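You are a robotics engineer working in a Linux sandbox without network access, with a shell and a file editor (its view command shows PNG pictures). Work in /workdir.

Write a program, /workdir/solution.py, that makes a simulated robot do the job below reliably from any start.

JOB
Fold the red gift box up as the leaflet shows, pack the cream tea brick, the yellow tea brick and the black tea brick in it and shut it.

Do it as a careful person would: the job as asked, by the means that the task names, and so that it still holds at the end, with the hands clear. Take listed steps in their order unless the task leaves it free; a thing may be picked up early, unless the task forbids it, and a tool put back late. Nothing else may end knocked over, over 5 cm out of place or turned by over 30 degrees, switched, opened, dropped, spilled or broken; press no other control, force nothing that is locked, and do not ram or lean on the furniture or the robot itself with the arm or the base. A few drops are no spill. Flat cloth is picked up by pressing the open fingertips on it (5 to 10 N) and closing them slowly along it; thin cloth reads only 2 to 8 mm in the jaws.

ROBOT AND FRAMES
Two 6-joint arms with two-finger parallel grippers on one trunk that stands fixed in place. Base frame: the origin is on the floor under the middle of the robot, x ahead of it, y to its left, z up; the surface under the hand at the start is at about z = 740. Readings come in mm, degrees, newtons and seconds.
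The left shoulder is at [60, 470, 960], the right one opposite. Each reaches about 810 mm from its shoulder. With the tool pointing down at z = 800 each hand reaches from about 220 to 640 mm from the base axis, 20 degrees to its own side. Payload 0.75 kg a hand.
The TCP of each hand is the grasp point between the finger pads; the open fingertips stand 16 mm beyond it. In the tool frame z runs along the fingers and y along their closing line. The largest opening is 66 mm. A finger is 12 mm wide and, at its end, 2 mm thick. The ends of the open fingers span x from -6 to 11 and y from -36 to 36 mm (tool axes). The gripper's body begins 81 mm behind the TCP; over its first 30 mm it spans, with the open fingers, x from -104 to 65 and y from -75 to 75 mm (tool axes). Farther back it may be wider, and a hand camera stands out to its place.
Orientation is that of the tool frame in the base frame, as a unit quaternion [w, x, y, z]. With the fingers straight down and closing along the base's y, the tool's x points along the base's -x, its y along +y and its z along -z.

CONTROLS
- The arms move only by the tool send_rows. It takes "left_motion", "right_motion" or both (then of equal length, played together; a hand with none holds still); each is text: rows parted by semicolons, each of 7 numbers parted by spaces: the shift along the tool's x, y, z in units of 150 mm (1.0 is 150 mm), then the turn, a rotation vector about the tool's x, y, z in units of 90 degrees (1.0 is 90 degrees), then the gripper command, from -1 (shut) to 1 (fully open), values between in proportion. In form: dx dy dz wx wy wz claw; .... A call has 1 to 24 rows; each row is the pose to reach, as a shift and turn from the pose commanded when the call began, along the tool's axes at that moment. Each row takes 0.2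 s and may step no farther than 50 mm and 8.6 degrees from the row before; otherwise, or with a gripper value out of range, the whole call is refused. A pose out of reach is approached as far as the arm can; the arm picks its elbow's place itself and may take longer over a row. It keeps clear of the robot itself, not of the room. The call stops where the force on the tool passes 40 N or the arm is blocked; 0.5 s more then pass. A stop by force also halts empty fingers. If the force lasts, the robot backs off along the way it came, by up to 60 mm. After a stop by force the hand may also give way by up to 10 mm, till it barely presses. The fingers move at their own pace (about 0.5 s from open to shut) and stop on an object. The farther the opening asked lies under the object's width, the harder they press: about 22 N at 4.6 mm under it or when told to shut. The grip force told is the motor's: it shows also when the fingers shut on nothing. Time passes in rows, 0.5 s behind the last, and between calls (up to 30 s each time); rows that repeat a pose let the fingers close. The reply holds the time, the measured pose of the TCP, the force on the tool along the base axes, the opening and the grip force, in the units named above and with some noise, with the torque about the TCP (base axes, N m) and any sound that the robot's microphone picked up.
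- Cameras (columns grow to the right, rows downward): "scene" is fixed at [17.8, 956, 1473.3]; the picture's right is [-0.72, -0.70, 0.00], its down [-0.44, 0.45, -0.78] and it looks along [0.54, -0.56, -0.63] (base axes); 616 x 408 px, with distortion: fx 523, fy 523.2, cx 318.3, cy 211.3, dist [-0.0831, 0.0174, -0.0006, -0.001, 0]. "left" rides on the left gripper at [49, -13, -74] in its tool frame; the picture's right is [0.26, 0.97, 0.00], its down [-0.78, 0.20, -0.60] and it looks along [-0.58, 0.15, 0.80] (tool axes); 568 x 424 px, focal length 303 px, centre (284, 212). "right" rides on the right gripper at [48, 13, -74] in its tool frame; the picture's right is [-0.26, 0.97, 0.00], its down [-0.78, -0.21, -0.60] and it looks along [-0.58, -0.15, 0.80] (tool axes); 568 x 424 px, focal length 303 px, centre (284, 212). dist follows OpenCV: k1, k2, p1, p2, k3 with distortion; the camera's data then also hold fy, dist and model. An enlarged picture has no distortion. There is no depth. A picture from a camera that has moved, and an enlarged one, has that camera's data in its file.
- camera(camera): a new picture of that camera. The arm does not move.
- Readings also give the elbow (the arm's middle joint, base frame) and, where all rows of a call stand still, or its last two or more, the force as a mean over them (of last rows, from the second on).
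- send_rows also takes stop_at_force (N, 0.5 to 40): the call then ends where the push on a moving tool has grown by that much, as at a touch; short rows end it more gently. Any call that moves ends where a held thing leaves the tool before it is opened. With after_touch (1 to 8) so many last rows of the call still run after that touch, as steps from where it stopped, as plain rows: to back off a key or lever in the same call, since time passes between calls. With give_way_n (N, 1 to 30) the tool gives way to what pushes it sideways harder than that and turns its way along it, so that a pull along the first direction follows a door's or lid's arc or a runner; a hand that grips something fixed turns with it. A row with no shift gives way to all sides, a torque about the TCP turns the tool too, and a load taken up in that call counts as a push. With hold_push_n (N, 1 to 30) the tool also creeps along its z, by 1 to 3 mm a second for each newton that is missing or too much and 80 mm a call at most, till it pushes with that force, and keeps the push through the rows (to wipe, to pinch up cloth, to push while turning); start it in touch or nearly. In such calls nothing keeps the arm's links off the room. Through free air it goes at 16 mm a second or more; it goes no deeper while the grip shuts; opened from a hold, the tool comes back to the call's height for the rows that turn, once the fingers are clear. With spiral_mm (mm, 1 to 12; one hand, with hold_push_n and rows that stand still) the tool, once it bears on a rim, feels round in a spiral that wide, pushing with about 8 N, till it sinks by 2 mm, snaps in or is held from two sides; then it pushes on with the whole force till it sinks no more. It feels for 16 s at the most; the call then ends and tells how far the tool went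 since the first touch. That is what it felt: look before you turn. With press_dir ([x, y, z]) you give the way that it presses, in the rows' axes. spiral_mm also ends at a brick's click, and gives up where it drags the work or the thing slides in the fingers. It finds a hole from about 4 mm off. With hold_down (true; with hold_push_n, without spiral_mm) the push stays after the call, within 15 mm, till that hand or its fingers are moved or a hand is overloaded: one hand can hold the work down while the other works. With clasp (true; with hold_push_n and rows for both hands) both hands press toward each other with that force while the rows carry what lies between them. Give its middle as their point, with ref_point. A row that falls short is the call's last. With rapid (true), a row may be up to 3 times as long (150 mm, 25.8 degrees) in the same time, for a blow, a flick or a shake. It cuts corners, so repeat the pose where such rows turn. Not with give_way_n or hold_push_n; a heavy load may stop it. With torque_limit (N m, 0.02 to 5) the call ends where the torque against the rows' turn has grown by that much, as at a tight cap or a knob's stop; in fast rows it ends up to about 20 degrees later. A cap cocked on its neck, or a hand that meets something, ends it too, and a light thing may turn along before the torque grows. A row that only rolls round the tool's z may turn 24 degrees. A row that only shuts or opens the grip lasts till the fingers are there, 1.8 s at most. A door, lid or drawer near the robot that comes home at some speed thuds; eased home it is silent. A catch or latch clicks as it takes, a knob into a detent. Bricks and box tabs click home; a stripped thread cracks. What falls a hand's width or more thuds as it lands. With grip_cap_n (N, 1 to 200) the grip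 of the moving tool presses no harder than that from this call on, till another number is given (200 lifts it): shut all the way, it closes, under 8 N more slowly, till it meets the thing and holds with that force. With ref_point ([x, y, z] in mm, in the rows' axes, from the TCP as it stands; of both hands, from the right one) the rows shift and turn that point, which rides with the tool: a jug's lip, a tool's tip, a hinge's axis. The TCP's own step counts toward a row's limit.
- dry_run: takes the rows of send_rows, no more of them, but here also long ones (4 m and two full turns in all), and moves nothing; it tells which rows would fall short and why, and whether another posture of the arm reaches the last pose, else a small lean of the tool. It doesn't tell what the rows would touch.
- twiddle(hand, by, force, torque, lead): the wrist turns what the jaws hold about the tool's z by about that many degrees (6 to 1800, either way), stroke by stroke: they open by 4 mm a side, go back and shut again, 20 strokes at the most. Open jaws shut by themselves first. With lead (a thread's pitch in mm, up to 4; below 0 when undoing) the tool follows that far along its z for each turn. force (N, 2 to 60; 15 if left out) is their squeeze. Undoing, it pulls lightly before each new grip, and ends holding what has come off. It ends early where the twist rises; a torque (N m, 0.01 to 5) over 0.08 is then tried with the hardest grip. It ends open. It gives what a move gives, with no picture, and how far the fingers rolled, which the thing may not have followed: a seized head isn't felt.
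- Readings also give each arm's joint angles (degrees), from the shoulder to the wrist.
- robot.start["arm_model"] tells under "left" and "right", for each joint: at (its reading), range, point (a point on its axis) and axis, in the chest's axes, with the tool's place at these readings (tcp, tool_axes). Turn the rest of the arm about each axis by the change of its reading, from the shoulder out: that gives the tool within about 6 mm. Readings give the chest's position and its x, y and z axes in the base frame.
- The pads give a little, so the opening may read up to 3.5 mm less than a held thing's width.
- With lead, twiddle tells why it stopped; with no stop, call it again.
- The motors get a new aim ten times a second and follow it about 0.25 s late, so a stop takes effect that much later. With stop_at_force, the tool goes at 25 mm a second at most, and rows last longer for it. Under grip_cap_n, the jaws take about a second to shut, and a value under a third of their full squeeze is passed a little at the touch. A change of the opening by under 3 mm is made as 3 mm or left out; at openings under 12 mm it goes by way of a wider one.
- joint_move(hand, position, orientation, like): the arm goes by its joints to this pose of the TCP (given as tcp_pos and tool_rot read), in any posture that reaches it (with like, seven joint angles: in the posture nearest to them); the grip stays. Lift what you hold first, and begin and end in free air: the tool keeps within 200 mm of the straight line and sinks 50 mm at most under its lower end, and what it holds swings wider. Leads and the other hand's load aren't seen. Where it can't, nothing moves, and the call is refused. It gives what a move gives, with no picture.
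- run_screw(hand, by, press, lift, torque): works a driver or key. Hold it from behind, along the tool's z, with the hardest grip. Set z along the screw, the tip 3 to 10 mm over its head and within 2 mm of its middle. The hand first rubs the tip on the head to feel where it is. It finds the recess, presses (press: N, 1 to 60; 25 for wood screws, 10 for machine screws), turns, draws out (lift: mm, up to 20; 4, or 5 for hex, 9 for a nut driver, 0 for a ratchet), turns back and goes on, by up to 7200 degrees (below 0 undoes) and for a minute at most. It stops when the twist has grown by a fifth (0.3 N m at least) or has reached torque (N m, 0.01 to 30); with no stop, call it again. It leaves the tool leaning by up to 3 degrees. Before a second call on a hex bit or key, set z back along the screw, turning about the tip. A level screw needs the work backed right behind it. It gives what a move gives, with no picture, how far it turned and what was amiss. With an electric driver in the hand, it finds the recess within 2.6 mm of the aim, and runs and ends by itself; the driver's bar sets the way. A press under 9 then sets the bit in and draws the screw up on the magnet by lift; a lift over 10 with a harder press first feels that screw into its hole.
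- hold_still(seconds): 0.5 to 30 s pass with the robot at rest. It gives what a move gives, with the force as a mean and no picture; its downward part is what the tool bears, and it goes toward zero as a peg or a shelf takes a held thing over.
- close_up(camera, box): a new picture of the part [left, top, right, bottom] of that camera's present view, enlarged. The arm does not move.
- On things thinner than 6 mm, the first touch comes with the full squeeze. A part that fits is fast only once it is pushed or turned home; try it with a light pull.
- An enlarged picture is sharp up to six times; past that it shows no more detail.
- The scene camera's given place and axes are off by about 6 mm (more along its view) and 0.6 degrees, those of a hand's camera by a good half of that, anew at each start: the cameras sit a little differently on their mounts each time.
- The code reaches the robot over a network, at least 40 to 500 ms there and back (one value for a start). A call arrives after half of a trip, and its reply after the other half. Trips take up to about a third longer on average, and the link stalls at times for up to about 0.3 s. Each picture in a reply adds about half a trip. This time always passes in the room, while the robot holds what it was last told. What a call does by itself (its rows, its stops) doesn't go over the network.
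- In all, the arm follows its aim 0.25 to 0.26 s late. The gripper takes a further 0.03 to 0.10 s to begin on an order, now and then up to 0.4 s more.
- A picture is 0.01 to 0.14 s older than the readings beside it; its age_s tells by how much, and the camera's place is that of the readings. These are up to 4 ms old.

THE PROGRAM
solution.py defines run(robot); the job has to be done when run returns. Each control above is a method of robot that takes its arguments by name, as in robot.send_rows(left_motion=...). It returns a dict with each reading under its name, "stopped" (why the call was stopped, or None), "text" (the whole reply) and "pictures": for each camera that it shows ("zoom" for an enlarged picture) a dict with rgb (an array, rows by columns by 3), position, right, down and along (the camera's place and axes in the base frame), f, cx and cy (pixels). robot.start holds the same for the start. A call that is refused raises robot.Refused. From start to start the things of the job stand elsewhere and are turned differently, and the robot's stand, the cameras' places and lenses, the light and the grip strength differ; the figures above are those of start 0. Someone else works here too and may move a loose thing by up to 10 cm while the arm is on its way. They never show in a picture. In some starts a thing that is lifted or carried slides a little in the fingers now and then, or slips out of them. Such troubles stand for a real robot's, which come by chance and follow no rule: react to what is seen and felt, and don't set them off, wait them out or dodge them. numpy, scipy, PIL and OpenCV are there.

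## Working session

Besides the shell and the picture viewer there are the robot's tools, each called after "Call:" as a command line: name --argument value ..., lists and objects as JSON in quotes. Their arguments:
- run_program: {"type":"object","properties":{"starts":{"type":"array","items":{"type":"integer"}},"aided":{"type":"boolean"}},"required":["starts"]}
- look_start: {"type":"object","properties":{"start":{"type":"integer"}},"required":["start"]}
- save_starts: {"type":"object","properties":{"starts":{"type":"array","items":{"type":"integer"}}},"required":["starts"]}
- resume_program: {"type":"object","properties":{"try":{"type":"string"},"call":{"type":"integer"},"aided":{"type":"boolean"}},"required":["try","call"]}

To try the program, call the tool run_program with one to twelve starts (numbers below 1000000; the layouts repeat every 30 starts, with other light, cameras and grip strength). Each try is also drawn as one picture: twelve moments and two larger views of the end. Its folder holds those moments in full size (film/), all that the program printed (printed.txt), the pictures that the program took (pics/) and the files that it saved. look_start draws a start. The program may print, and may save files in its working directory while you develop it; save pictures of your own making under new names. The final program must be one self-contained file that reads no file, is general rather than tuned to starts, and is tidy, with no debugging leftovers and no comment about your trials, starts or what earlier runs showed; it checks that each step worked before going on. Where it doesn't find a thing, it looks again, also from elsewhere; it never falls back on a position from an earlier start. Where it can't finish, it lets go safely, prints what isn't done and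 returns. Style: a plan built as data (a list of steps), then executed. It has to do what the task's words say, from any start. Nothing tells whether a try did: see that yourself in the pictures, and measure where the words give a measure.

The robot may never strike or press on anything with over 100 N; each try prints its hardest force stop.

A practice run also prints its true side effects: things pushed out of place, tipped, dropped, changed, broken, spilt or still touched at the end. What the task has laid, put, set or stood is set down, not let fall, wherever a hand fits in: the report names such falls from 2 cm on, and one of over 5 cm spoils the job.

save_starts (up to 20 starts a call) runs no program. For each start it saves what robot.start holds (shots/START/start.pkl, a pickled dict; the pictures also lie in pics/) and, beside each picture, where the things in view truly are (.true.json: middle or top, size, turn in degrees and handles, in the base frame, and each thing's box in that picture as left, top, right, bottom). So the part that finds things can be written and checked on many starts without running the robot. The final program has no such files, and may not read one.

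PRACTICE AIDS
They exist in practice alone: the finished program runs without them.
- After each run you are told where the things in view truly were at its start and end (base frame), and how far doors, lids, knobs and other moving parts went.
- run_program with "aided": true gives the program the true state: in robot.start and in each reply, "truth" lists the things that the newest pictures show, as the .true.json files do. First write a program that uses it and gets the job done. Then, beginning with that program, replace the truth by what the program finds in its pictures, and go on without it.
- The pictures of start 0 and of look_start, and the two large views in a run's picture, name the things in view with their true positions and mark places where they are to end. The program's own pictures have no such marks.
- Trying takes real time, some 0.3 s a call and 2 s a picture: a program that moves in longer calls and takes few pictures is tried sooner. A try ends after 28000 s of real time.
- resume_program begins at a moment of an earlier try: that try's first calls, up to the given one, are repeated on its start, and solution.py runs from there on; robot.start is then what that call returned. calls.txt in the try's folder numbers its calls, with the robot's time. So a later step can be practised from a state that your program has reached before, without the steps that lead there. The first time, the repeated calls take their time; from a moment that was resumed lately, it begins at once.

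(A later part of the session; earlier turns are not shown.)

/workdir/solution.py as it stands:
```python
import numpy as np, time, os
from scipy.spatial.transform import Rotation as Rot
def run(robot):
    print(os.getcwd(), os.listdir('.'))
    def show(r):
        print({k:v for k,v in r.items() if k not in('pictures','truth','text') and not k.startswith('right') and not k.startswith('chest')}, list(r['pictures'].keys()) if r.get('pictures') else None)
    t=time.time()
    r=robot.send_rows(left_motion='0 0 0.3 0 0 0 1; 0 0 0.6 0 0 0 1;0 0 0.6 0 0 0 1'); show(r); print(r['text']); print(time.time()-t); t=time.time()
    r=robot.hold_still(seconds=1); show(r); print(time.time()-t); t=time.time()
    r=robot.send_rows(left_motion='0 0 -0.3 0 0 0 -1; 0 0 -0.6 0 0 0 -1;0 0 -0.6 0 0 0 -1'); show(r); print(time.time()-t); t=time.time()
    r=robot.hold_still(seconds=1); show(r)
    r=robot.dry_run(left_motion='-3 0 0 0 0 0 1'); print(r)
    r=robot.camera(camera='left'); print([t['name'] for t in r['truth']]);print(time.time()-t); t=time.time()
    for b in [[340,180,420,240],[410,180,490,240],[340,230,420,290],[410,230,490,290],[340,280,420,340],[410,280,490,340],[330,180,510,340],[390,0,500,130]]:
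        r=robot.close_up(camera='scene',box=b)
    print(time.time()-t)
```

```bash
cd /workdir; d=$(ls -d runs/* | tail -1); cat $d/printed.txt; ls $d/pics; cat $d/calls.txt
```

```text
/workdir/runs/005_start4 ['.link', 'solution.py', 'printed.txt', 'pics']
{'stopped': None, 'clock': 1.3, 'left_tcp_pos': [328.8, 130.7, 973.4], 'left_tool_rot': [0.0, 0.001, 1.0, 0.002], 'left_wrist_force': [2.5, -3.8, 5.2], 'left_ft_torque': [0.29, 0.19, 0.0], 'left_gripper_width': 66.0, 'left_finger_force': 0.0, 'left_joint angles': [51.6, 15.9, 0.0, 85.4, 0.0, 78.8, 51.5], 'left_elbow': [146.9, 361.1, 1232.1], "left joints allow a turn about the tool's z of": [220.0, -120.0]} None
clock: 1.3
left_tcp_pos: [328.8, 130.7, 973.4]
left_tool_rot: [0.0, 0.001, 1.0, 0.002]
left_wrist_force: [2.5, -3.8, 5.2]
left_ft_torque: [0.29, 0.19, 0.0]
left_gripper_width: 66.0
left_finger_force: 0.0
left_joint angles: [51.6, 15.9, 0.0, 85.4, 0.0, 78.8, 51.5]
left_elbow: [146.9, 361.1, 1232.1]
right_tcp_pos: [323.0, -145.9, 1031.7]
right_tool_rot: [-0.004, 0.0, 1.0, -0.005]
right_wrist_force: [0.4, 1.2, -0.3]
right_ft_torque: [0.01, -0.1, -0.05]
right_gripper_width: 66.0
right_finger_force: 0.0
right_joint angles: [51.0, 11.9, 0.0, 79.9, 0.0, 88.9, 50.9]
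right_elbow: [136.0, -376.8, 1241.0]
left joints allow a turn about the tool's z of: [220.0, -120.0]
chest position: [0.0, -0.0, 960.0]
chest axes: [[1.0, 0.0, 0.0], [0.0, 1.0, 0.0], [0.0, 0.0, 1.0]]
0.6227583885192871
{'stopped': None, 'clock': 3.0, 'left_tcp_pos': [328.1, 130.6, 971.6], 'left_tool_rot': [-0.001, 0.001, 1.0, 0.002], 'left_wrist_force': [0.6, 1.1, 2.8], 'left_mean force': [0.64, -0.13, 3.24], 'left_ft_torque': [0.13, 0.07, 0.0], 'left_gripper_width': 66.0, 'left_finger_force': 0.0, 'left_joint angles': [51.7, 15.9, 0.0, 85.7, 0.0, 78.6, 51.6], 'left_elbow': [147.1, 360.0, 1232.0]} None
0.6805531978607178
{'stopped': None, 'clock': 4.2, 'left_tcp_pos': [327.9, 129.7, 1051.3], 'left_tool_rot': [-0.007, 0.002, 1.0, 0.01], 'left_wrist_force': [-6.3, 8.4, -8.0], 'left_ft_torque': [-0.27, -0.29, 0.01], 'left_gripper_width': 0.0, 'left_finger_force': 22.8, 'left_joint angles': [51.8, 15.8, 0.0, 70.7, 0.0, 94.9, 51.5], 'left_elbow': [145.8, 360.9, 1232.9], "left joints allow a turn about the tool's z of": [220.0, -120.0]} None
0.5518763065338135
{'stopped': None, 'clock': 6.0, 'left_tcp_pos': [328.2, 129.2, 1051.8], 'left_tool_rot': [-0.007, 0.002, 1.0, 0.009], 'left_wrist_force': [-5.1, 7.3, -7.0], 'left_mean force': [-5.9, 7.69, -7.32], 'left_ft_torque': [-0.25, -0.25, 0.02], 'left_gripper_width': 0.0, 'left_finger_force': 23.1, 'left_joint angles': [51.8, 15.8, 0.0, 70.6, 0.0, 95.0, 51.5], 'left_elbow': [145.8, 360.9, 1232.9]} None
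{'stopped': None, 'text': 'left hand would fall short: row 1 (row 1: the arm is stretched; short by 320.0 mm and 0.0 degrees; no clear posture reaches the last pose from here)', 'left hand would fall short': 'row 1 (row 1: the arm is stretched; short by 320.0 mm and 0.0 degrees; no clear posture reaches the last pose from here)', 'truth': [{'name': 'red gift box', 'centre': [361.0, 93.0, 741.0], 'size': [203.0, 123.0, 3.0], 'yaw': 20.0, 'tilt': 0, 'foot_top_z': [740.0, 743.0]}, {'name': 'tea brick', 'centre': [420.0, -109.0, 749.0], 'size': [44.0, 76.0, 18.0], 'yaw': 86.0, 'tilt': 0, 'foot_top_z': [740.0, 758.0]}, {'name': 'red gift box inside', 'top': [360.0, 95.0, 743.0], 'size': [176.0, 86.0], 'yaw': 20.0}, {'name': 'tea brick', 'centre': [320.0, -192.0, 749.0], 'size': [44.0, 76.0, 18.0], 'yaw': 137.0, 'tilt': 0, 'foot_top_z': [740.0, 758.0]}, {'name': 'tea brick', 'centre': [551.0, -73.0, 749.0], 'size': [44.0, 76.0, 18.0], 'yaw': 56.0, 'tilt': 0, 'foot_top_z': [740.0, 758.0]}, {'name': 'red gift box back wall', 'centre': [332.0, 172.0, 741.0], 'moves': 'turns', 'axis': [0.94, 0.34, 0.0], 'pivot': [340.0, 151.0, 741.0], 'now': -0.0, 'shut_open': [90.0, 0.0]}, {'name': 'red gift box left front ear', 'centre': [273.0, -30.0, 741.0], 'handles': [[289.0, -48.0, 741.0]], 'moves': 'turns', 'axis': [-0.94, -0.34, 0.0], 'pivot': [263.0, -4.0, 741.0], 'now': -0.0, 'shut_open': [90.0, 0.0]}, {'name': 'red gift box inner wall', 'centre': [406.0, -35.0, 741.0], 'handles': [[411.0, -48.0, 741.0]], 'moves': 'turns', 'axis': [-0.94, -0.34, 0.0], 'pivot': [399.0, -14.0, 741.0], 'now': -0.0, 'shut_open': [90.0, 0.0]}, {'name': 'red gift box wall top', 'centre': [398.0, -11.0, 741.0], 'moves': 'turns', 'axis': [-0.94, -0.34, 0.0], 'pivot': [397.0, -7.0, 741.0], 'now': -0.0, 'shut_open':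 [90.0, 0.0]}, {'name': 'red gift box lid', 'centre': [306.0, 247.0, 741.0], 'moves': 'turns', 'axis': [0.94, 0.34, 0.0], 'pivot': [325.0, 193.0, 741.0], 'now': -0.0, 'shut_open': [90.0, 0.0]}, {'name': 'red gift box left back ear', 'centre': [216.0, 130.0, 741.0], 'handles': [[218.0, 151.0, 741.0]], 'moves': 'turns', 'axis': [0.94, 0.34, 0.0], 'pivot': [224.0, 106.0, 741.0], 'now': 0.0, 'shut_open': [90.0, 0.0]}, {'name': 'red gift box left side', 'centre': [244.0, 51.0, 741.0], 'moves': 'turns', 'axis': [-0.34, 0.94, 0.0], 'pivot': [265.0, 59.0, 741.0], 'now': 0.0, 'shut_open': [90.0, 0.0]}, {'name': 'red gift box front wall', 'centre': [389.0, 14.0, 741.0], 'moves': 'turns', 'axis': [-0.94, -0.34, 0.0], 'pivot': [381.0, 35.0, 741.0], 'now': -0.0, 'shut_open': [90.0, 0.0]}, {'name': 'red gift box right back ear', 'centre': [449.0, 213.0, 741.0], 'handles': [[439.0, 230.0, 741.0]], 'moves': 'turns', 'axis': [0.94, 0.34, 0.0], 'pivot': [459.0, 190.0, 741.0], 'now': 0.0, 'shut_open': [90.0, 0.0]}, {'name': 'red gift box right side', 'centre': [478.0, 135.0, 741.0], 'moves': 'turns', 'axis': [0.34, -0.94, 0.0], 'pivot': [456.0, 127.0, 741.0], 'now': 0.0, 'shut_open': [90.0, 0.0]}, {'name': 'red gift box left lid wing', 'centre': [198.0, 211.0, 741.0], 'handles': [[183.0, 217.0, 741.0]], 'moves': 'turns', 'axis': [-0.34, 0.94, 0.0], 'pivot': [214.0, 214.0, 741.0], 'now': 0.0, 'shut_open': [90.0, 0.0]}], 'pictures': {}}
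['red gift box', 'tea brick', 'red gift box inside', 'tea brick', 'tea brick', 'red gift box back wall', 'red gift box left front ear', 'red gift box inner wall', 'red gift box wall top', 'red gift box lid', 'red gift box left back ear', 'red gift box left side', 'red gift box front wall', 'red gift box right back ear', 'red gift box right side', 'red gift box left lid wing']
1.336768388748169
3.058835744857788
000_left.json
000_left.png
000_right.json
000_right.png
000_scene.json
000_scene.png
007_left.json
007_left.png
008_zoom.json
008_zoom.png
009_zoom.json
009_zoom.png
010_zoom.json
010_zoom.png
011_zoom.json
011_zoom.png
012_zoom.json
012_zoom.png
013_zoom.json
013_zoom.png
014_zoom.json
014_zoom.png
015_zoom.json
015_zoom.png
1 1.3 s send_rows
2 3.0 s hold_still
3 4.2 s send_rows
4 6.0 s hold_still
5 6.1 s dry_run
6 6.3 s camera
7 6.5 s close_up
8 6.8 s close_up
9 7.0 s close_up
10 7.2 s close_up
11 7.5 s close_up
12 7.7 s close_up
13 7.9 s close_up
14 8.2 s close_up
```

```bash
cd /workdir; cat runs/005_start4/pics/008_zoom.json; echo; python3 -c "
import json,numpy as np,cv2
from PIL import Image
d='runs/005_start4/pics/'
y=np.radians(20);c=np.array([361,93,742.5]);U=np.array([np.cos(y),np.sin(y),0]);V=np.array([-np.sin(y),np.cos(y),0])
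S=3
uu,vv=np.meshgrid(np.arange(-170,170,1/S),np.arange(280,-190,-1/S))
P=c+uu[...,None]*U+vv[...,None]*V
out=np.zeros(uu.shape+(3,));
for k in [14,8,9,10,11,12,13]:
    j=json.load(open(d+f'{k:03d}_zoom.json')); im=np.asarray(Image.open(d+f'{k:03d}_zoom.png').convert('RGB'))
    D=P-j['position']; z=D@j['along']; x=D@j['right']/z*j['f']+j['cx']; yy=D@j['down']/z*j['f']+j['cy']
    m=(x>1)&(x<im.shape[1]-2)&(yy>1)&(yy<im.shape[0]-2)
    r=cv2.remap(im,x.astype('f4'),yy.astype('f4'),cv2.INTER_CUBIC)
    out[m]=r[m]
out=np.clip(out*1.6,0,255).astype('uint8')
Image.fromarray(out).save('tmp/a.png')
"
```

```text
{"position": [128.2, 925.6, 1372.8], "right": [-0.8721, -0.4893, 0.0], "down": [-0.27, 0.4812, -0.834], "along": [0.4081, -0.7273, -0.5517], "f": 3401.7, "cx": -114.6, "cy": 214.1, "age_s": 0.115}
```

View /workdir/tmp/a.png

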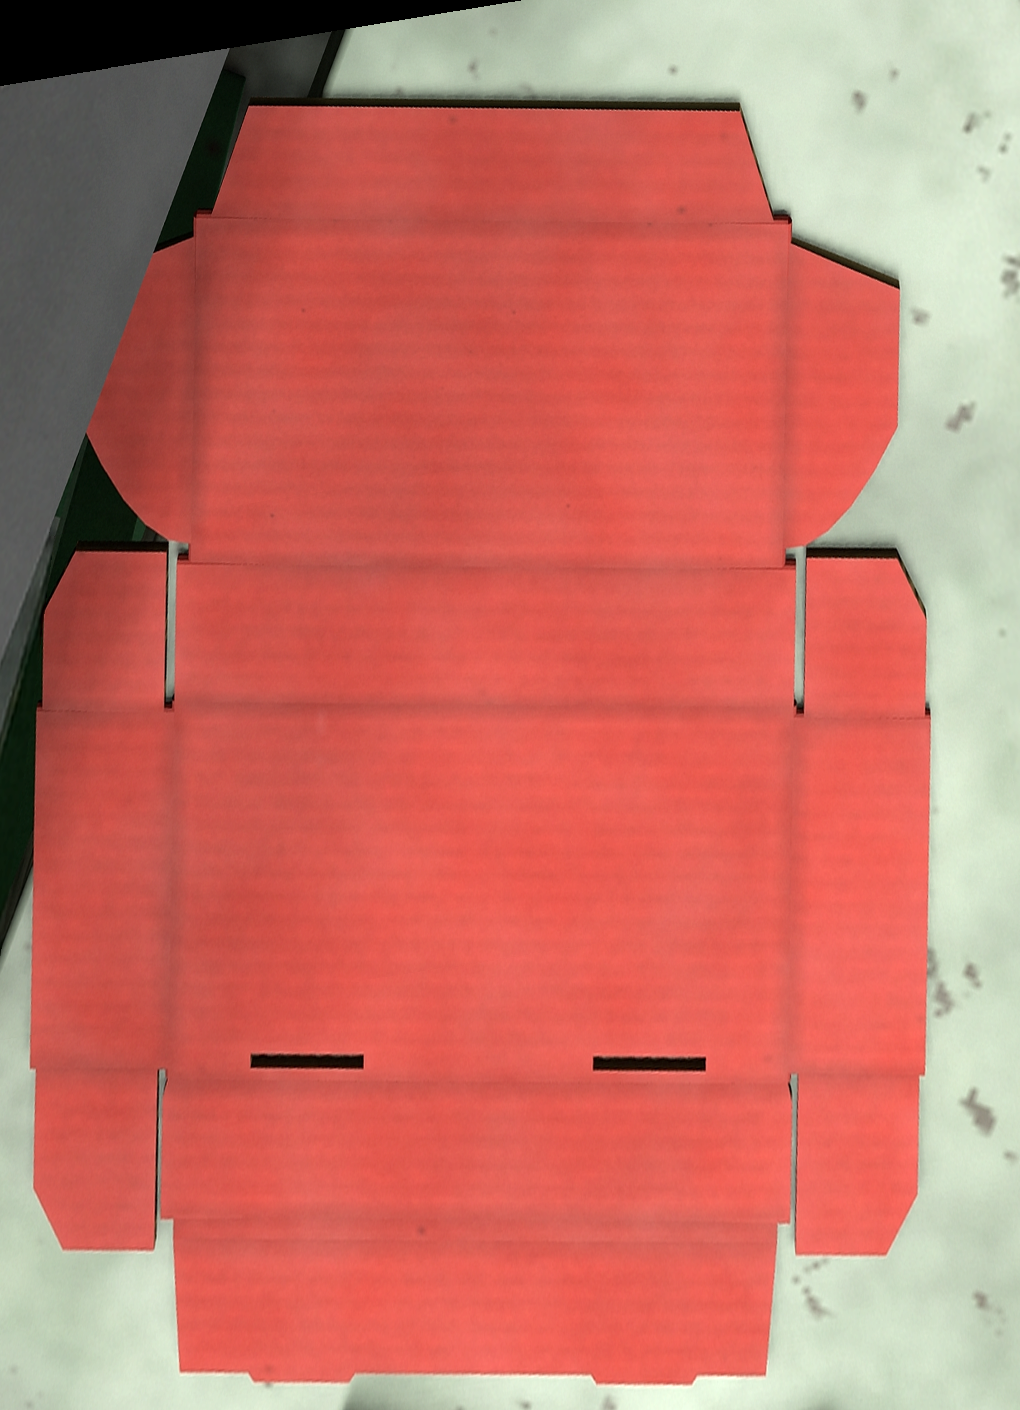

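View /workdir/runs/005_start4/pics/015_zoom.png

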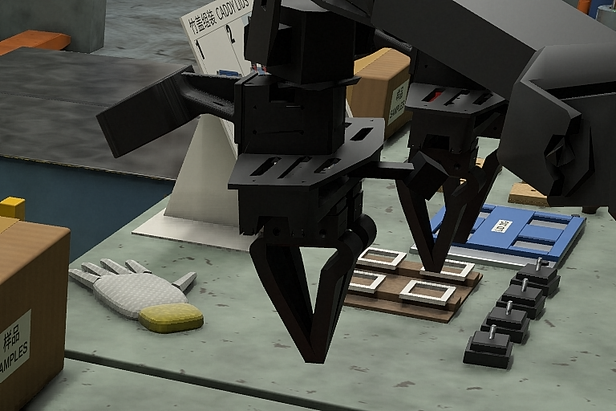

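```bash
cd /workdir; mkdir -p src; cat > src/a_geom.py <<'EOF'
import numpy as np
import cv2
from scipy import ndimage
from scipy.spatial.transform import Rotation

UP = np.array([0.0, 0.0, 1.0])


# ---------------------------------------------------------------- rigid poses

def unit(v):
    v = np.asarray(v, float)
    return v / np.linalg.norm(v)


def rot(axis, degrees):
    return Rotation.from_rotvec(unit(axis) * np.radians(degrees)).as_matrix()


def pose(R=None, p=(0, 0, 0)):
    T = np.eye(4)
    if R is not None:
        T[:3, :3] = R
    T[:3, 3] = p
    return T


def inv(T):
    return pose(T[:3, :3].T, -T[:3, :3].T @ T[:3, 3])


def apply(T, points):
    return np.asarray(points, float) @ T[:3, :3].T + T[:3, 3]


def about(point, axis, degrees):
    """The motion that turns about the line through point along axis."""
    R, point = rot(axis, degrees), np.asarray(point, float)
    return pose(R, point - R @ point)


def twist(x):
    """A small motion from a shift (mm) and a rotation vector (degrees)."""
    return pose(Rotation.from_rotvec(np.radians(x[3:6])).as_matrix(), x[:3])


def untwist(T):
    return np.r_[T[:3, 3], np.degrees(Rotation.from_matrix(T[:3, :3]).as_rotvec())]


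def blend(A, B, s):
    turn = Rotation.from_matrix(A[:3, :3].T @ B[:3, :3]).as_rotvec()
    return pose(A[:3, :3] @ Rotation.from_rotvec(s * turn).as_matrix(), (1 - s) * A[:3, 3] + s * B[:3, 3])


def axes(z, y):
    """Tool axes with the fingers along z that close, as nearly as may be, along y."""
    z = unit(z)
    x = unit(np.cross(y, z))
    return np.column_stack([x, np.cross(z, x), z])


def flat(x, y, yaw, z=0.0):
    return pose(rot(UP, yaw), (x, y, z))


def yaw_of(T):
    return float(np.degrees(np.arctan2(T[1, 0], T[0, 0])))


def wrap(degrees):
    return (degrees + 180.0) % 360.0 - 180.0
EOF
cat > src/b_box.py <<'EOF'


# ---------------------------------------------------------------- the box
# Box frame: origin on the table under the floor's middle, x to the right side, y to the lid.

CARD = 3.0
MID = CARD / 2


class Panel:
    """A flat piece of the blank; it turns upward about its crease, which is its outline's last edge."""

    def __init__(self, parent, outline, creases=()):
        self.parent = parent
        self.outline = np.array(outline, float)
        a, b = self.outline[-1], self.outline[0]
        self.pivot = np.r_[(a + b) / 2, MID]
        along = unit(np.r_[b - a, 0])
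        out = np.cross(UP, along)
        self.out = out * np.sign(out[:2] @ (self.outline.mean(0) - a))
        self.axis = np.cross(self.out, UP)
        self.length = float(((self.outline - a) @ self.out[:2]).max())
        self.creases = set(creases) | {len(outline) - 1}


def both_halves(half):
    return half + [(-x, y) for x, y in reversed(half)]


def make_panels():
    panels = {
        "floor": Panel(None, both_halves([(101.5, -61.5), (101.5, 61.5)]), (0, 1, 2)),
        "front": Panel("floor", both_halves([(102.5, -61.5), (102.5, -106.5)]), (1,)),
        "top": Panel("front", both_halves([(98.6, -106.5), (98.5, -113.3)]), (1,)),
        "inner": Panel("top", both_halves([(98.5, -113.3), (95.7, -156.8), (73, -156.8), (71.3, -159.8),
                                           (40.2, -159.8), (38.5, -156.8)])),
        "back": Panel("floor", both_halves([(101, 61.5), (101, 106.5)]), (1,)),
        "lid": Panel("back", both_halves([(97.3, 106.5), (97.3, 219.5)]), (0, 1, 2)),
        "flap": Panel("lid", both_halves([(91.7, 219.5), (80.5, 256.2)])),
    }
    for name, s in (("right", 1), ("left", -1)):
        def mirrored(points):
            return [(s * x, y) for x, y in points]
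        panels[name + " side"] = Panel(
            "floor", mirrored([(101.5, -58.2), (146, -58.2), (146, 58.2), (101.5, 58.2)]), (0, 2))
        panels[name + " front ear"] = Panel(
            name + " side", mirrored([(104.6, -58.2), (104.6, -117), (134.2, -117), (144, -97), (144, -58.2)]))
        panels[name + " back ear"] = Panel(
            name + " side", mirrored([(104.6, 58.2), (104.6, 109.5), (134.2, 109.5), (144, 89.7), (144, 58.2)]))
        panels[name + " wing"] = Panel(
            "lid", mirrored([(97.3, 113), (102.5, 113.3), (112, 119.5), (121, 131.5), (132.3, 152.5),
                             (132.3, 197.5), (97.3, 212.5)]))
    return panels


PANELS = make_panels()
SLOTS = [np.array([(s * 37.4, -53), (s * 74.2, -53), (s * 74.2, -57.3), (s * 37.4, -57.3)]) for s in (1, -1)]


def panel_poses(angles):
    """For each panel, the motion from its place in the flat blank to its place at these fold angles."""
    poses = {}
    for name, panel in PANELS.items():
        poses[name] = np.eye(4) if panel.parent is None else \
            poses[panel.parent] @ about(panel.pivot, panel.axis, angles.get(name, 0.0))
    return poses
EOF
cat > dev.py <<'EOF'
# offline helpers
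import json,pickle,glob,os,sys
from PIL import Image
for f in sorted(glob.glob('/workdir/src/[a-m]_*.py')): exec(open(f).read())
def loadpic(path):
    j=json.load(open(path+'.json')); j['rgb']=np.asarray(Image.open(path+'.png').convert('RGB')); return j
def lastrun(): return sorted(glob.glob('/workdir/runs/*'))[-1]
def mosaic(ims,cols,out='/workdir/tmp/a.png',scale=1):
    h=max(i.shape[0] for i in ims); w=max(i.shape[1] for i in ims)
    W=np.zeros((h*((len(ims)+cols-1)//cols),w*cols,3),'uint8')
    for k,i in enumerate(ims):
        if i.ndim==2: i=np.dstack([i]*3)
        W[h*(k//cols):h*(k//cols)+i.shape[0],w*(k%cols):w*(k%cols)+i.shape[1]]=i
    if scale!=1: W=cv2.resize(W,None,fx=scale,fy=scale,interpolation=cv2.INTER_AREA if scale<1 else cv2.INTER_CUBIC)
    Image.fromarray(W).save(out)
np.set_printoptions(precision=2,suppress=True,linewidth=170)
EOF
python3 -c "
from dev import *
ims=[]
for s in range(1,13):
    st=pickle.load(open(f'shots/{s}/start.pkl','rb'))
    p=st['pictures']['left']
    b=[t for t in json.load(open(f'shots/{s}/pics/000_scene.true.json'))['things'] if t['name']=='red gift box'][0]
    B=flat(*b['centre'][:2],b['yaw'],740)
    im=p['rgb'].copy()
    for n,P in PANELS.items():
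        X=apply(B,np.c_[P.outline,np.full(len(P.outline),3)])-p['position']
        z=X@p['along']; uv=np.c_[X@p['right']/z*p['f']+p['cx'],X@p['down']/z*p['f']+p['cy']]
        cv2.polylines(im,[np.int32(uv*16)],True,(0,255,255),1,cv2.LINE_AA,4)
    ims.append(im)
print({k:v for k,v in p.items() if k!='rgb'})
mosaic(ims,4,scale=.75)
"
```

```text
{'position': array([ 270.8,  142.5, 1112.2]), 'right': array([-0.25,  0.97,  0.01]), 'down': array([0.78, 0.2 , 0.59]), 'along': array([ 0.57,  0.16, -0.81]), 'f': 303.4, 'cx': 284.0, 'cy': 212.0, 'age_s': 0.029}
```

View /workdir/tmp/a.png

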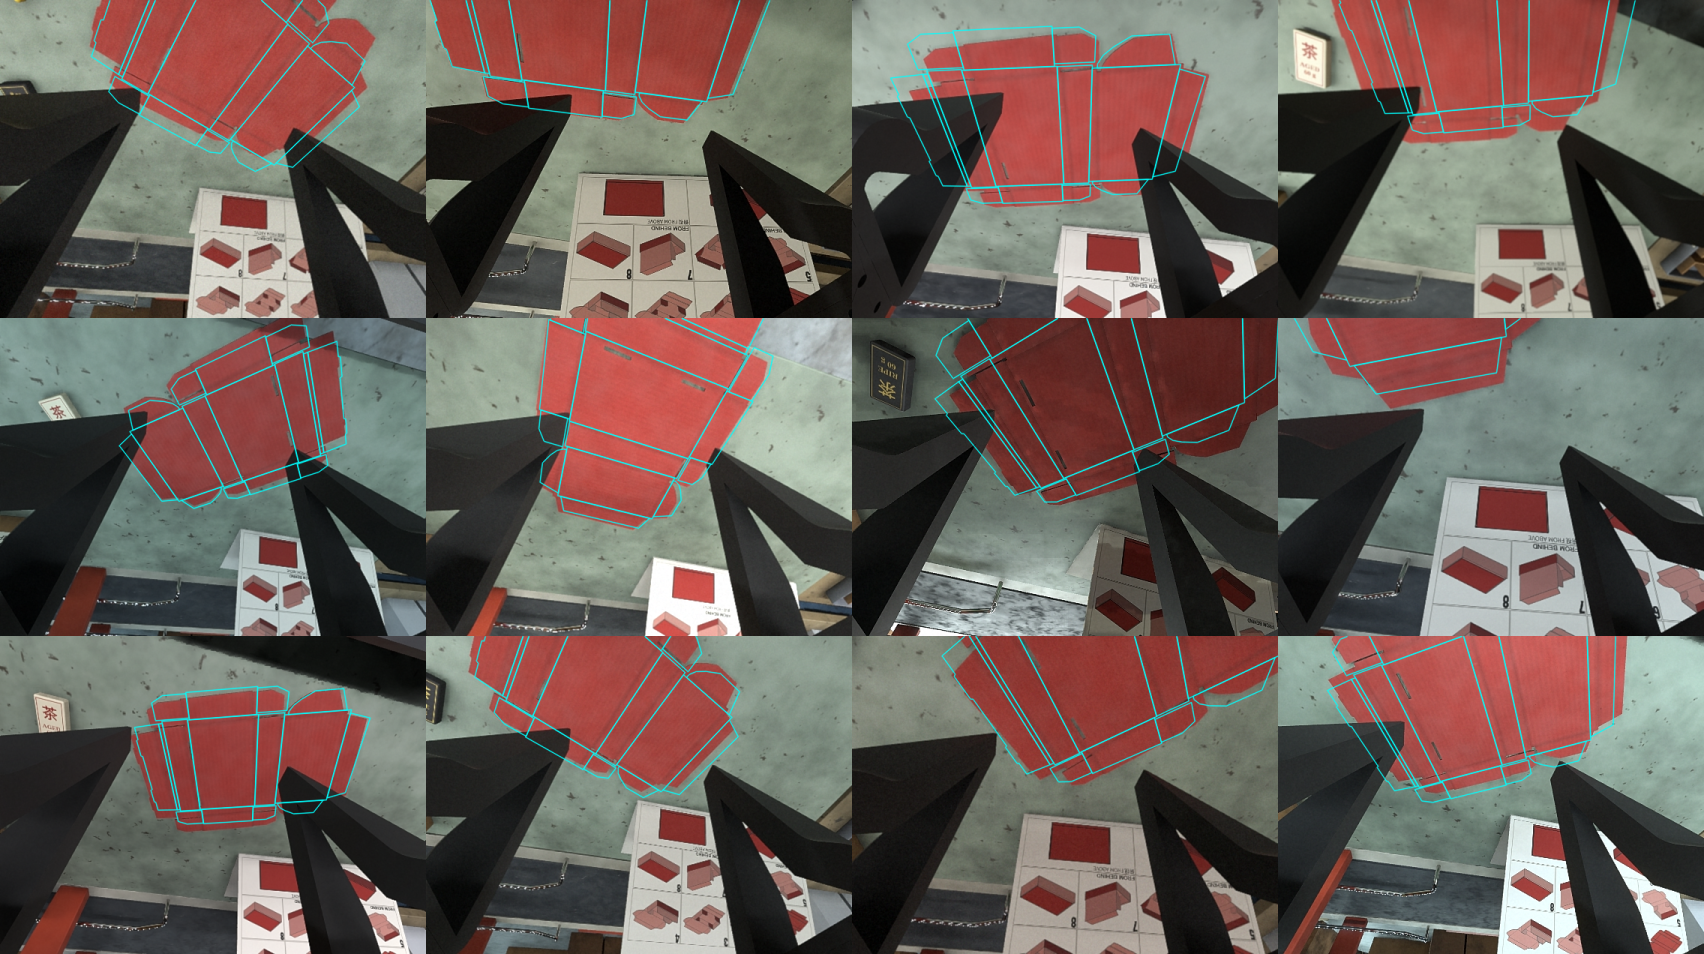

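```bash
cd /workdir; cat > src/c_view.py <<'EOF'


# ---------------------------------------------------------------- pictures

class View:
    """One picture with its lens; `read` is the camera's pose as the robot gives it."""

    def __init__(self, picture):
        self.rgb = np.asarray(picture["rgb"])[..., :3]
        given = np.column_stack([picture["right"], picture["down"], picture["along"]])
        left, _, right = np.linalg.svd(given)
        self.read = pose(left @ right, picture["position"])
        self.f = np.array([picture["f"], picture.get("fy", picture["f"])], float)
        self.centre = np.array([picture["cx"], picture["cy"]], float) - 0.5
        self.dist = picture.get("dist")
        self.height, self.width = self.rgb.shape[:2]
        self.hidden = np.zeros((self.height, self.width), bool)
        smooth = cv2.GaussianBlur(self.rgb.astype(np.float32), (0, 0), 0.8)
        self.smooth = smooth
        self.redness = smooth[..., 0] - (smooth[..., 1] + smooth[..., 2]) / 2
        self.red_share = self.redness / (smooth[..., 0] + 8)

    def project(self, points):
        """Pixels of points that are given in the camera's frame."""
        xy = points[..., :2] / np.maximum(points[..., 2:], 1.0)
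        if self.dist is not None:
            k1, k2, p1, p2, k3 = self.dist
            x, y = xy[..., 0], xy[..., 1]
            r2 = np.minimum(x * x + y * y, 1.5)
            gain = 1 + r2 * (k1 + r2 * (k2 + r2 * k3))
            xy = np.stack([x * gain + 2 * p1 * x * y + p2 * (r2 + 2 * x * x),
                           y * gain + p1 * (r2 + 2 * y * y) + 2 * p2 * x * y], -1)
        return xy * self.f + self.centre

    def shows(self, pixels, margin=2):
        x, y = pixels[..., 0], pixels[..., 1]
        inside = (x >= margin) & (x < self.width - 1 - margin) & (y >= margin) & (y < self.height - 1 - margin)
        return inside & ~self.hidden[np.clip(y, 0, self.height - 1).astype(int), np.clip(x, 0, self.width - 1).astype(int)]

    @staticmethod
    def sample(image, pixels):
        return ndimage.map_coordinates(image, [pixels[..., 1], pixels[..., 0]], order=1, mode="nearest")
EOF
cat > src/d_fit.py <<'EOF'


# ---------------------------------------------------------------- fitting the box to pictures

def make_rim(spacing=4.0):
    """Points along the cut edges of the blank, with each edge's outward normal and its panel."""
    points, normals, owners = [], [], []
    for index, panel in enumerate(PANELS.values()):
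        ring = panel.outline
        sense = np.sign(np.sum(ring[:, 0] * np.roll(ring[:, 1], -1) - ring[:, 1] * np.roll(ring[:, 0], -1)))
        for k, a in enumerate(ring):
            edge = ring[(k + 1) % len(ring)] - a
            count = int(np.linalg.norm(edge) / spacing)
            if k in panel.creases:
                continue
            for s in (np.arange(count) + 0.5) / max(count, 1):
                points.append(np.r_[a + s * edge, MID])
                normals.append(sense * unit([edge[1], -edge[0], 0]))
                owners.append(index)
    return np.array(points), np.array(normals), np.array(owners)


RIM, RIM_NORMAL, RIM_OWNER = make_rim()


def inside_outline(outline, xy):
    a, b = outline, np.roll(outline, -1, 0)
    x, y = xy[..., :1], xy[..., 1:2]
    rise = np.where(b[:, 1] == a[:, 1], 1e-9, b[:, 1] - a[:, 1])
    crossed = ((a[:, 1] > y) != (b[:, 1] > y)) & (x < a[:, 0] + (y - a[:, 1]) * (b[:, 0] - a[:, 0]) / rise)
    return crossed.sum(-1) % 2 == 1


def first_hit(poses, eye, targets, skip):
    """How far along the rays from eye to targets (1 is at the target) a panel other than `skip` is met."""
    nearest = np.full(len(targets), np.inf)
    for index, (name, panel) in enumerate(PANELS.items()):
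        back = inv(poses[name])
        start, ray = apply(back, eye), (targets - eye) @ back[:3, :3].T
        face = MID + MID * np.sign(start[2] - MID)
        s = (face - start[2]) / np.where(np.abs(ray[:, 2]) < 1e-9, 1e-9, ray[:, 2])
        hit = (s > 0) & (skip != index) & inside_outline(panel.outline, start[:2] + s[:, None] * ray[:, :2])
        nearest = np.where(hit, np.minimum(nearest, s), nearest)
    return nearest


def place_points(poses, points, owners):
    stack = np.array(list(poses.values()))[owners]
    return np.einsum("nij,nj->ni", stack[:, :3, :3], points) + stack[:, :3, 3]


def match_rim(view, camera, angles, reach):
    """Finds, near each rim point that the camera (a pose in the box frame) sees, where the red face ends."""
    poses, eye, back = panel_poses(angles), camera[:3, 3], inv(camera)
    stack = np.array(list(poses.values()))[RIM_OWNER]
    sight = eye - place_points(poses, RIM, RIM_OWNER)
    facing = np.einsum("ni,ni->n", stack[:, :3, 2], sight) / np.linalg.norm(sight, axis=1)
    points = RIM + np.outer(np.sign(facing), UP) * MID
    placed = place_points(poses, points, RIM_OWNER)
    seen = apply(back, placed)
    pixels = view.project(seen)
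    outward = view.project(apply(back, place_points(poses, points + RIM_NORMAL, RIM_OWNER))) - pixels
    along = view.project(apply(back, place_points(poses, points + np.cross(UP, RIM_NORMAL), RIM_OWNER))) - pixels
    normal = np.c_[along[:, 1], -along[:, 0]] / (np.linalg.norm(along, axis=1, keepdims=True) + 1e-9)
    normal *= np.sign(np.sum(normal * outward, 1, keepdims=True))
    keep = (seen[:, 2] > 30) & (np.abs(facing) > 0.12) & view.shows(pixels)
    keep &= first_hit(poses, eye, placed, RIM_OWNER) > 0.99
    index = np.flatnonzero(keep)
    steps = np.arange(-reach - 1.0, reach + 1.01, 0.5)
    line = pixels[index, None] + steps[:, None] * normal[index, None]
    profile = view.sample(view.redness, line)
    fall = (profile[:, :-4] - profile[:, 4:]) / (np.maximum(profile[:, :-4], 0) + 12)
    fall *= view.shows(line[:, 2:-2]) & (view.sample(view.red_share, line[:, :-4]) > 0.25)
    slope = (profile[:, 1:-3] - profile[:, 3:-1]) * (fall > 0.12)
    steps = steps[2:-2]
    best = np.argmax(slope * np.exp(-0.5 * (steps / reach) ** 2), 1)
    rows = np.arange(len(index))
    inner = np.clip(best, 1, len(steps) - 2)
    low, mid, high = (slope[rows, inner + k] for k in (-1, 0, 1))
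    offset = steps[best] + 0.5 * np.clip(0.5 * (low - high) / np.minimum(low - 2 * mid + high, -1e-6), -1, 1)
    found = (slope[rows, best] > 1.5) & (best == inner)
    index = index[found]
    return points[index], RIM_OWNER[index], normal[index], pixels[index] + offset[found, None] * normal[index], len(rows)


def fit_camera(view, camera, angles, reaches=(30, 30, 20, 12, 8, 5, 3, 3), loose=(30, 5)):
    x = np.zeros(6)
    prior = 1 / np.repeat(loose, 3)
    for reach in reaches:
        points, owners, normal, target, tried = match_rim(view, camera @ twist(x), angles, reach)
        placed = place_points(panel_poses(angles), points, owners)

        def miss(x):
            return np.sum((view.project(apply(inv(camera @ twist(x)), placed)) - target) * normal, 1)
        for _ in range(3):
            r = miss(x)
            J = np.column_stack([(miss(x + 0.01 * e) - r) / 0.01 for e in np.eye(6)])
            w = 1 / (1 + (r / (reach / 4)) ** 2) / (reach / 3) ** 2
            H = J.T @ (w[:, None] * J) + np.diag(prior ** 2)
            x = x - np.linalg.solve(H, J.T @ (w * r) + prior ** 2 * x)
    r = miss(x)
    return camera @ twist(x), r, tried, H
EOF
cat > src/e_arm.py <<'EOF'


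# ---------------------------------------------------------------- the arms

FULL_OPENING = 66.0
JOINTS = [0, 1, 3, 4, 5, 6]


def from_reading(position, quaternion):
    w, x, y, z = quaternion
    return pose(Rotation.from_quat([x, y, z, w]).as_matrix(), position)


class Chain:
    """The joints of one arm."""

    def __init__(self, model, chest):
        self.at = np.array(model["at"])[JOINTS]
        self.range = np.array(model["range"])[JOINTS]
        self.points = apply(chest, np.array(model["point"])[JOINTS])
        self.axes = np.array([unit(a) for a in np.array(model["axis"])[JOINTS]]) @ chest[:3, :3].T
        left, _, right = np.linalg.svd(np.array(model["tool_axes"]).T)
        self.tool = chest @ pose(left @ right, model["tcp"])
        self.cross = [np.cross(np.eye(3), a) for a in self.axes]

    def forward(self, q):
        """The tool's pose, and each joint's point and axis."""
        T, points, directions = np.eye(4), np.empty((6, 3)), np.empty((6, 3))
        for k, (K, a) in enumerate(zip(self.cross, np.radians(q - self.at))):
            points[k], directions[k] = T[:3, :3] @ self.points[k] + T[:3, 3], T[:3, :3] @ self.axes[k]
            R = np.eye(3) + np.sin(a) * K + (1 - np.cos(a)) * K @ K
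            T = T @ pose(R, self.points[k] - R @ self.points[k])
        return T @ self.tool, points, directions

    def jacobian(self, q):
        """The tool's pose, and its shift (mm) and turn (degrees) for one degree of each joint."""
        T, points, directions = self.forward(q)
        return T, np.vstack([np.radians(np.cross(directions, T[:3, 3] - points)).T, directions.T])

    def inverse(self, goal, q):
        """Joint angles near q for this pose, and how far (mm) they stay off it."""
        q, scale = np.array(q, float), np.array([1, 1, 1, 3, 3, 3])
        for _ in range(40):
            T, J = self.jacobian(q)
            error = scale * np.r_[goal[:3, 3] - T[:3, 3], untwist(goal @ inv(T))[3:]]
            if np.abs(error).max() < 0.01:
                break
            J = J * scale[:, None]
            step = np.linalg.solve(J.T @ J + 0.01 * np.eye(6), J.T @ error)
            q = np.clip(q + step * min(1, 25 / np.abs(step).max()), *self.range.T)
        return q, float(np.linalg.norm(error))
EOF
cat > src/x_calib.py <<'EOF'
import pickle
def quat(R):
    x,y,z,w=Rotation.from_matrix(R).as_quat(); return [float(w),float(x),float(y),float(z)]
def run(robot):
    st=robot.start
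    b=[t for t in st['truth'] if t['name']=='red gift box'][0]
    B=flat(*b['centre'][:2],b['yaw'],740)
    rng=np.random.default_rng(1)
    log=[]
    chest=pose(np.array(st['chest axes']).T,st['chest position'])
    ch={h:Chain(st['arm_model'][h],chest) for h in('left','right')}
    park={'left':[330,420,1020],'right':[330,-420,1020]}
    down=axes([0,0,-1],[0,1,0])
    robot.joint_move(hand='right',position=park['right'],orientation=quat(down))
    for hand in('left','right'):
        n=0
        while n<22:
            az=rng.uniform(0,360); tilt=rng.uniform(0,40); roll=rng.uniform(0,360)
            z=[np.sin(np.radians(tilt))*np.cos(np.radians(az)),np.sin(np.radians(tilt))*np.sin(np.radians(az)),-np.cos(np.radians(tilt))]
            R=axes(z,[np.cos(np.radians(roll)),np.sin(np.radians(roll)),0])
            look=R@np.array([-0.42,0,0.9])
            if look[2]>-0.8: continue
            d=rng.uniform(220,340)
            c=apply(B,[rng.uniform(-60,60),rng.uniform(-60,120),0])-look/np.linalg.norm(look)*d
            p=c-R@np.array([49,0,-74])
            if p[2]<820 or p[0]<270: continue
            sh=np.array([60,470 if hand=='left' else -470])
            w=p-200*R[:,2]; hd=np.degrees(np.arctan2(w[1]-sh[1],w[0]-sh[0]))*(-1 if hand=='left' else 1)
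            q,e=ch[hand].inverse(pose(R,p),[hd,20,90,0,70,0])
            if e>0.1 or abs(q[3])>80 or abs(q[5])>160 or q[2]>160: continue
            like=[q[0],q[1],0,*q[2:]]
            try: r=robot.joint_move(hand=hand,position=p.tolist(),orientation=quat(R),like=[float(a) for a in like])
            except robot.Refused as ex:
                print('refused',ex); continue
            robot.hold_still(seconds=0.5)
            r=robot.camera(camera=hand); n+=1
            log.append((hand,pose(R,p),q,dict(r)))
        robot.joint_move(hand=hand,position=park[hand],orientation=quat(down))
    pickle.dump((dict(st),log),open('log.pkl','wb'))
    # finger side views
    sc=st['pictures']['scene']; p=np.array([400,380,960.]); v=unit(p-sc['position']); s=unit(np.cross(v,UP)); zz=np.cross(v,s); zz*=-np.sign(zz[2])
    V=View(sc); 
    for y in (s,v):
        R=axes(zz,y)
        if R[0,0]>0.3: R=axes(zz,-y)
        try: r=robot.joint_move(hand='left',position=p.tolist(),orientation=quat(R))
        except robot.Refused as ex: print(ex); continue
        r=robot.hold_still(seconds=0.5); print(r['left_tcp_pos'],r['left_tool_rot'])
        u=V.project(apply(inv(V.read),p-50*zz))
        robot.close_up(camera='scene',box=[int(u[0]-120),int(u[1]-80),int(u[0]+120),int(u[1]+80)])
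        u=V.project(apply(inv(V.read),p-10*zz))
        robot.close_up(camera='scene',box=[int(u[0]-54),int(u[1]-36),int(u[0]+54),int(u[1]+36)])
EOF
cat > build.sh <<'EOF'
#!/bin/bash
cd /workdir; cat src/[a-m]_*.py src/$1.py > solution.py; python3 -c "import ast;ast.parse(open('solution.py').read())"
EOF
chmod +x build.sh; ./build.sh x_calib
```

```text
(no output)
```

Call:
run_program --starts '[4,12]' --aided true

```text
start 4: the program ran to its end; ended at 191 s after 143 calls; force stops 0; side effects: none; picture: runs/006_start4/film.png
truly, at the start (base frame, mm): red gift box middle [361.0, 93.0, 741.0], turned 20.0 degrees; tea brick middle [420.0, -109.0, 749.0], turned 86.0 degrees; red gift box inside top [360.0, 95.0, 743.0], turned 20.0 degrees; tea brick middle [320.0, -192.0, 749.0], turned 137.0 degrees; tea brick middle [551.0, -73.0, 749.0], turned 56.0 degrees; red gift box left front ear middle [273.0, -30.0, 741.0], turned to -0.0 degrees (shut 90.0, open 0.0); red gift box back wall middle [332.0, 172.0, 741.0], turned to -0.0 degrees (shut 90.0, open 0.0); red gift box inner wall middle [406.0, -35.0, 741.0], turned to -0.0 degrees (shut 90.0, open 0.0); red gift box wall top middle [398.0, -11.0, 741.0], turned to -0.0 degrees (shut 90.0, open 0.0); red gift box front wall middle [389.0, 14.0, 741.0], turned to -0.0 degrees (shut 90.0, open 0.0); red gift box lid middle [306.0, 247.0, 741.0], turned to -0.0 degrees (shut 90.0, open 0.0); red gift box left back ear middle [216.0, 130.0, 741.0], turned to 0.0 degrees (shut 90.0, open 0.0); red gift box left side middle [244.0, 51.0, 741.0], turned to 0.0 degrees (shut 90.0, open 0.0); red gift box right back ear middle [449.0, 213.0, 741.0], turned to 0.0 degrees (shut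 90.0, open 0.0); red gift box right side middle [478.0, 135.0, 741.0], turned to 0.0 degrees (shut 90.0, open 0.0); red gift box left lid wing middle [198.0, 211.0, 741.0], turned to 0.0 degrees (shut 90.0, open 0.0)
truly, at the end (base frame, mm): red gift box middle [361.0, 93.0, 741.0], turned 20.0 degrees; tea brick middle [420.0, -109.0, 749.0], turned 86.0 degrees; red gift box inside top [360.0, 95.0, 743.0], turned 20.0 degrees; tea brick middle [320.0, -192.0, 749.0], turned 137.0 degrees; tea brick middle [551.0, -73.0, 749.0], turned 56.0 degrees; red gift box right lid wing middle [412.0, 287.0, 741.0], turned to 0.0 degrees (shut 90.0, open 0.0); red gift box lid flap middle [281.0, 317.0, 741.0], turned to 0.0 degrees (shut 90.0, open 0.0); red gift box lid middle [306.0, 247.0, 741.0], turned to -0.0 degrees (shut 90.0, open 0.0); red gift box right back ear middle [449.0, 213.0, 741.0], turned to 0.0 degrees (shut 90.0, open 0.0); red gift box back wall middle [332.0, 172.0, 741.0], turned to -0.0 degrees (shut 90.0, open 0.0); red gift box left lid wing middle [198.0, 211.0, 741.0], turned to 0.0 degrees (shut 90.0, open 0.0); red gift box right side middle [478.0, 135.0, 741.0], turned to 0.0 degrees (shut 90.0, open 0.0); lid core middle [355.0, -680.0, 758.0], turned -84.0 degrees; red gift box left back ear middle [216.0, 130.0, 741.0], turned to 0.0 degrees (shut 90.0, open 0.0); leaflet middle [751.0, 459.0, 873.0], turned -76.0 degrees; red gift box right front ear middle [507.0, 53.0, 741.0], turned to -0.0 degrees (shut 90.0, open 0.0)
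truly, parts that move: red gift box left front ear turns from 90 (shut) to 0 (open) degrees: -0 at the start, -0 to -0 on the way, -0 at the end; red gift box back wall turns from 90 (shut) to 0 (open) degrees: -0 at the start, -0 to -0 on the way, -0 at the end; red gift box inner wall turns from 90 (shut) to 0 (open) degrees: -0 at the start, -0 to -0 on the way, -0 at the end; red gift box wall top turns from 90 (shut) to 0 (open) degrees: -0 at the start, -0 to -0 on the way, -0 at the end; red gift box front wall turns from 90 (shut) to 0 (open) degrees: -0 at the start, -0 to -0 on the way, -0 at the end; red gift box lid turns from 90 (shut) to 0 (open) degrees: -0 at the start, -0 to -0 on the way, -0 at the end; red gift box left back ear turns from 90 (shut) to 0 (open) degrees: 0 at the start, 0 to 0 on the way, 0 at the end; red gift box left side turns from 90 (shut) to 0 (open) degrees: 0 at the start, 0 to 0 on the way, 0 at the end
[397.7, 381.8, 955.9] [-0.253, 0.5, 0.814, 0.152]
[397.9, 381.2, 955.4] [-0.074, -0.214, 0.93, 0.289]

start 12: the program ran to its end; ended at 174 s after 143 calls; force stops 0; side effects: none; picture: runs/006_start12/film.png
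truly, at the start (base frame, mm): red gift box middle [406.0, 112.0, 741.0], turned 31.0 degrees; tea brick middle [551.0, -61.0, 749.0], turned 58.0 degrees; red gift box inside top [405.0, 113.0, 743.0], turned 31.0 degrees; tea brick middle [279.0, -153.0, 749.0], turned 10.0 degrees; tea brick middle [368.0, -188.0, 749.0], turned 105.0 degrees; red gift box back wall middle [363.0, 185.0, 741.0], turned to -0.0 degrees (shut 90.0, open 0.0); red gift box left back ear middle [257.0, 121.0, 741.0], turned to 0.0 degrees (shut 90.0, open 0.0); red gift box left side middle [299.0, 49.0, 741.0], turned to 0.0 degrees (shut 90.0, open 0.0); red gift box lid middle [323.0, 253.0, 741.0], turned to -0.0 degrees (shut 90.0, open 0.0); red gift box left lid wing middle [224.0, 197.0, 741.0], turned to 0.0 degrees (shut 90.0, open 0.0); red gift box left front ear middle [343.0, -26.0, 741.0], turned to -0.0 degrees (shut 90.0, open 0.0); red gift box front wall middle [449.0, 39.0, 741.0], turned to -0.0 degrees (shut 90.0, open 0.0); red gift box lid flap middle [285.0, 317.0, 741.0], turned to 0.0 degrees (shut 90.0, open 0.0); red gift box right back ear middle [470.0, 247.0, 741.0], turned to 0.0 degrees (shut 90.0, open 0.0); red gift box right lid wing middle [419.0, 313.0, 741.0], turned to 0.0 degrees (shut 90.0, open 0.0); red gift box wall top middle [462.0, 17.0, 741.0], turned to -0.0 degrees (shut 90.0, open 0.0)
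truly, at the end (base frame, mm): red gift box middle [406.0, 112.0, 741.0], turned 31.0 degrees; tea brick middle [551.0, -61.0, 749.0], turned 58.0 degrees; red gift box inside top [405.0, 113.0, 743.0], turned 31.0 degrees; tea brick middle [279.0, -153.0, 749.0], turned 10.0 degrees; tea brick middle [368.0, -188.0, 749.0], turned 105.0 degrees; red gift box right lid wing middle [419.0, 313.0, 741.0], turned to 0.0 degrees (shut 90.0, open 0.0); red gift box lid flap middle [285.0, 317.0, 741.0], turned to 0.0 degrees (shut 90.0, open 0.0); red gift box lid middle [323.0, 253.0, 741.0], turned to -0.0 degrees (shut 90.0, open 0.0); red gift box right back ear middle [470.0, 247.0, 741.0], turned to 0.0 degrees (shut 90.0, open 0.0); red gift box back wall middle [363.0, 185.0, 741.0], turned to -0.0 degrees (shut 90.0, open 0.0); red gift box right side middle [513.0, 175.0, 741.0], turned to 0.0 degrees (shut 90.0, open 0.0); red gift box left lid wing middle [224.0, 197.0, 741.0], turned to 0.0 degrees (shut 90.0, open 0.0); leaflet middle [700.0, 476.0, 873.0], turned -91.0 degrees; red gift box left back ear middle [257.0, 121.0, 741.0], turned to 0.0 degrees (shut 90.0, open 0.0); lid core middle [255.0, -680.0, 758.0], turned -84.0 degrees; red gift box right front ear middle [557.0, 100.0, 741.0], turned to -0.0 degrees (shut 90.0, open 0.0)
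truly, parts that move: red gift box back wall turns from 90 (shut) to 0 (open) degrees: -0 at the start, -0 to -0 on the way, -0 at the end; red gift box left back ear turns from 90 (shut) to 0 (open) degrees: 0 at the start, 0 to 0 on the way, 0 at the end; red gift box left side turns from 90 (shut) to 0 (open) degrees: 0 at the start, 0 to 0 on the way, 0 at the end; red gift box lid turns from 90 (shut) to 0 (open) degrees: -0 at the start, -0 to -0 on the way, -0 at the end; red gift box left lid wing turns from 90 (shut) to 0 (open) degrees: 0 at the start, 0 to 0 on the way, 0 at the end; red gift box left front ear turns from 90 (shut) to 0 (open) degrees: -0 at the start, -0 to -0 on the way, -0 at the end; red gift box front wall turns from 90 (shut) to 0 (open) degrees: -0 at the start, -0 to -0 on the way, -0 at the end; red gift box lid flap turns from 90 (shut) to 0 (open) degrees: 0 at the start, 0 to 0 on the way, 0 at the end
[398.4, 381.0, 956.0] [-0.212, 0.773, -0.48, -0.357]
[398.6, 381.0, 955.9] [-0.099, -0.21, 0.885, 0.404]
```

```bash
ls /workdir/runs
```

```text
002_start0
003_start4
004_start4
005_start4
006_start12
006_start4
```

```bash
cd /workdir; cat > an1.py <<'EOF'
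from dev import *
import time
out={}
for run in sys.argv[1:]:
    st,log=pickle.load(open(f'runs/{run}/log.pkl','rb'))
    b=[t for t in st['truth'] if t['name']=='red gift box'][0]
    B=flat(*b['centre'][:2],b['yaw'],740)
    ims=[];res=[]
    for hand,T,q,r in log:
        v=View(r['pictures'][hand]); t=time.time()
        C,rr,n,H=fit_camera(v,inv(B)@v.read,{})
        Tr=from_reading(r[hand+'_tcp_pos'],r[hand+'_tool_rot'])
        Tt=B@C@inv(v.read)@Tr
        d=untwist(inv(Tr)@Tt)
        qr=np.array(r[hand+'_joint angles'])[JOINTS]
        print(hand[0],'n',len(rr),n,'med %.2f'%np.median(abs(rr)),'tool',d.round(1),'dp',(Tt[:3,3]-Tr[:3,3]).round(1),'q',qr.round(0),'dq',(qr-q).round(2))
        res.append((hand,qr,q,Tr,v.read,B@C,H,len(rr),np.median(abs(rr))))
        im=v.rgb.copy()
        for P in PANELS.values():
            uv=v.project(apply(inv(C),np.c_[P.outline,np.full(len(P.outline),3)]))
            cv2.polylines(im,[np.int32(uv*16)],True,(0,255,255),1,cv2.LINE_AA,4)
        ims.append(im)
    out[run]=(st['arm_model'],B,res)
mosaic(ims[::4][:9],3)
pickle.dump(out,open('tmp/cal.pkl','wb'))
EOF
python3 an1.py 006_start12 006_start4 | awk 'NR>44 && NR%2==0'
```

```text
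Traceback (most recent call last):
  File "/workdir/an1.py", line 12, in <module>
    Tr=from_reading(r[hand+'_tcp_pos'],r[hand+'_tool_rot'])
                    ~^^^^^^^^^^^^^^^^^
KeyError: 'left_tcp_pos'
```

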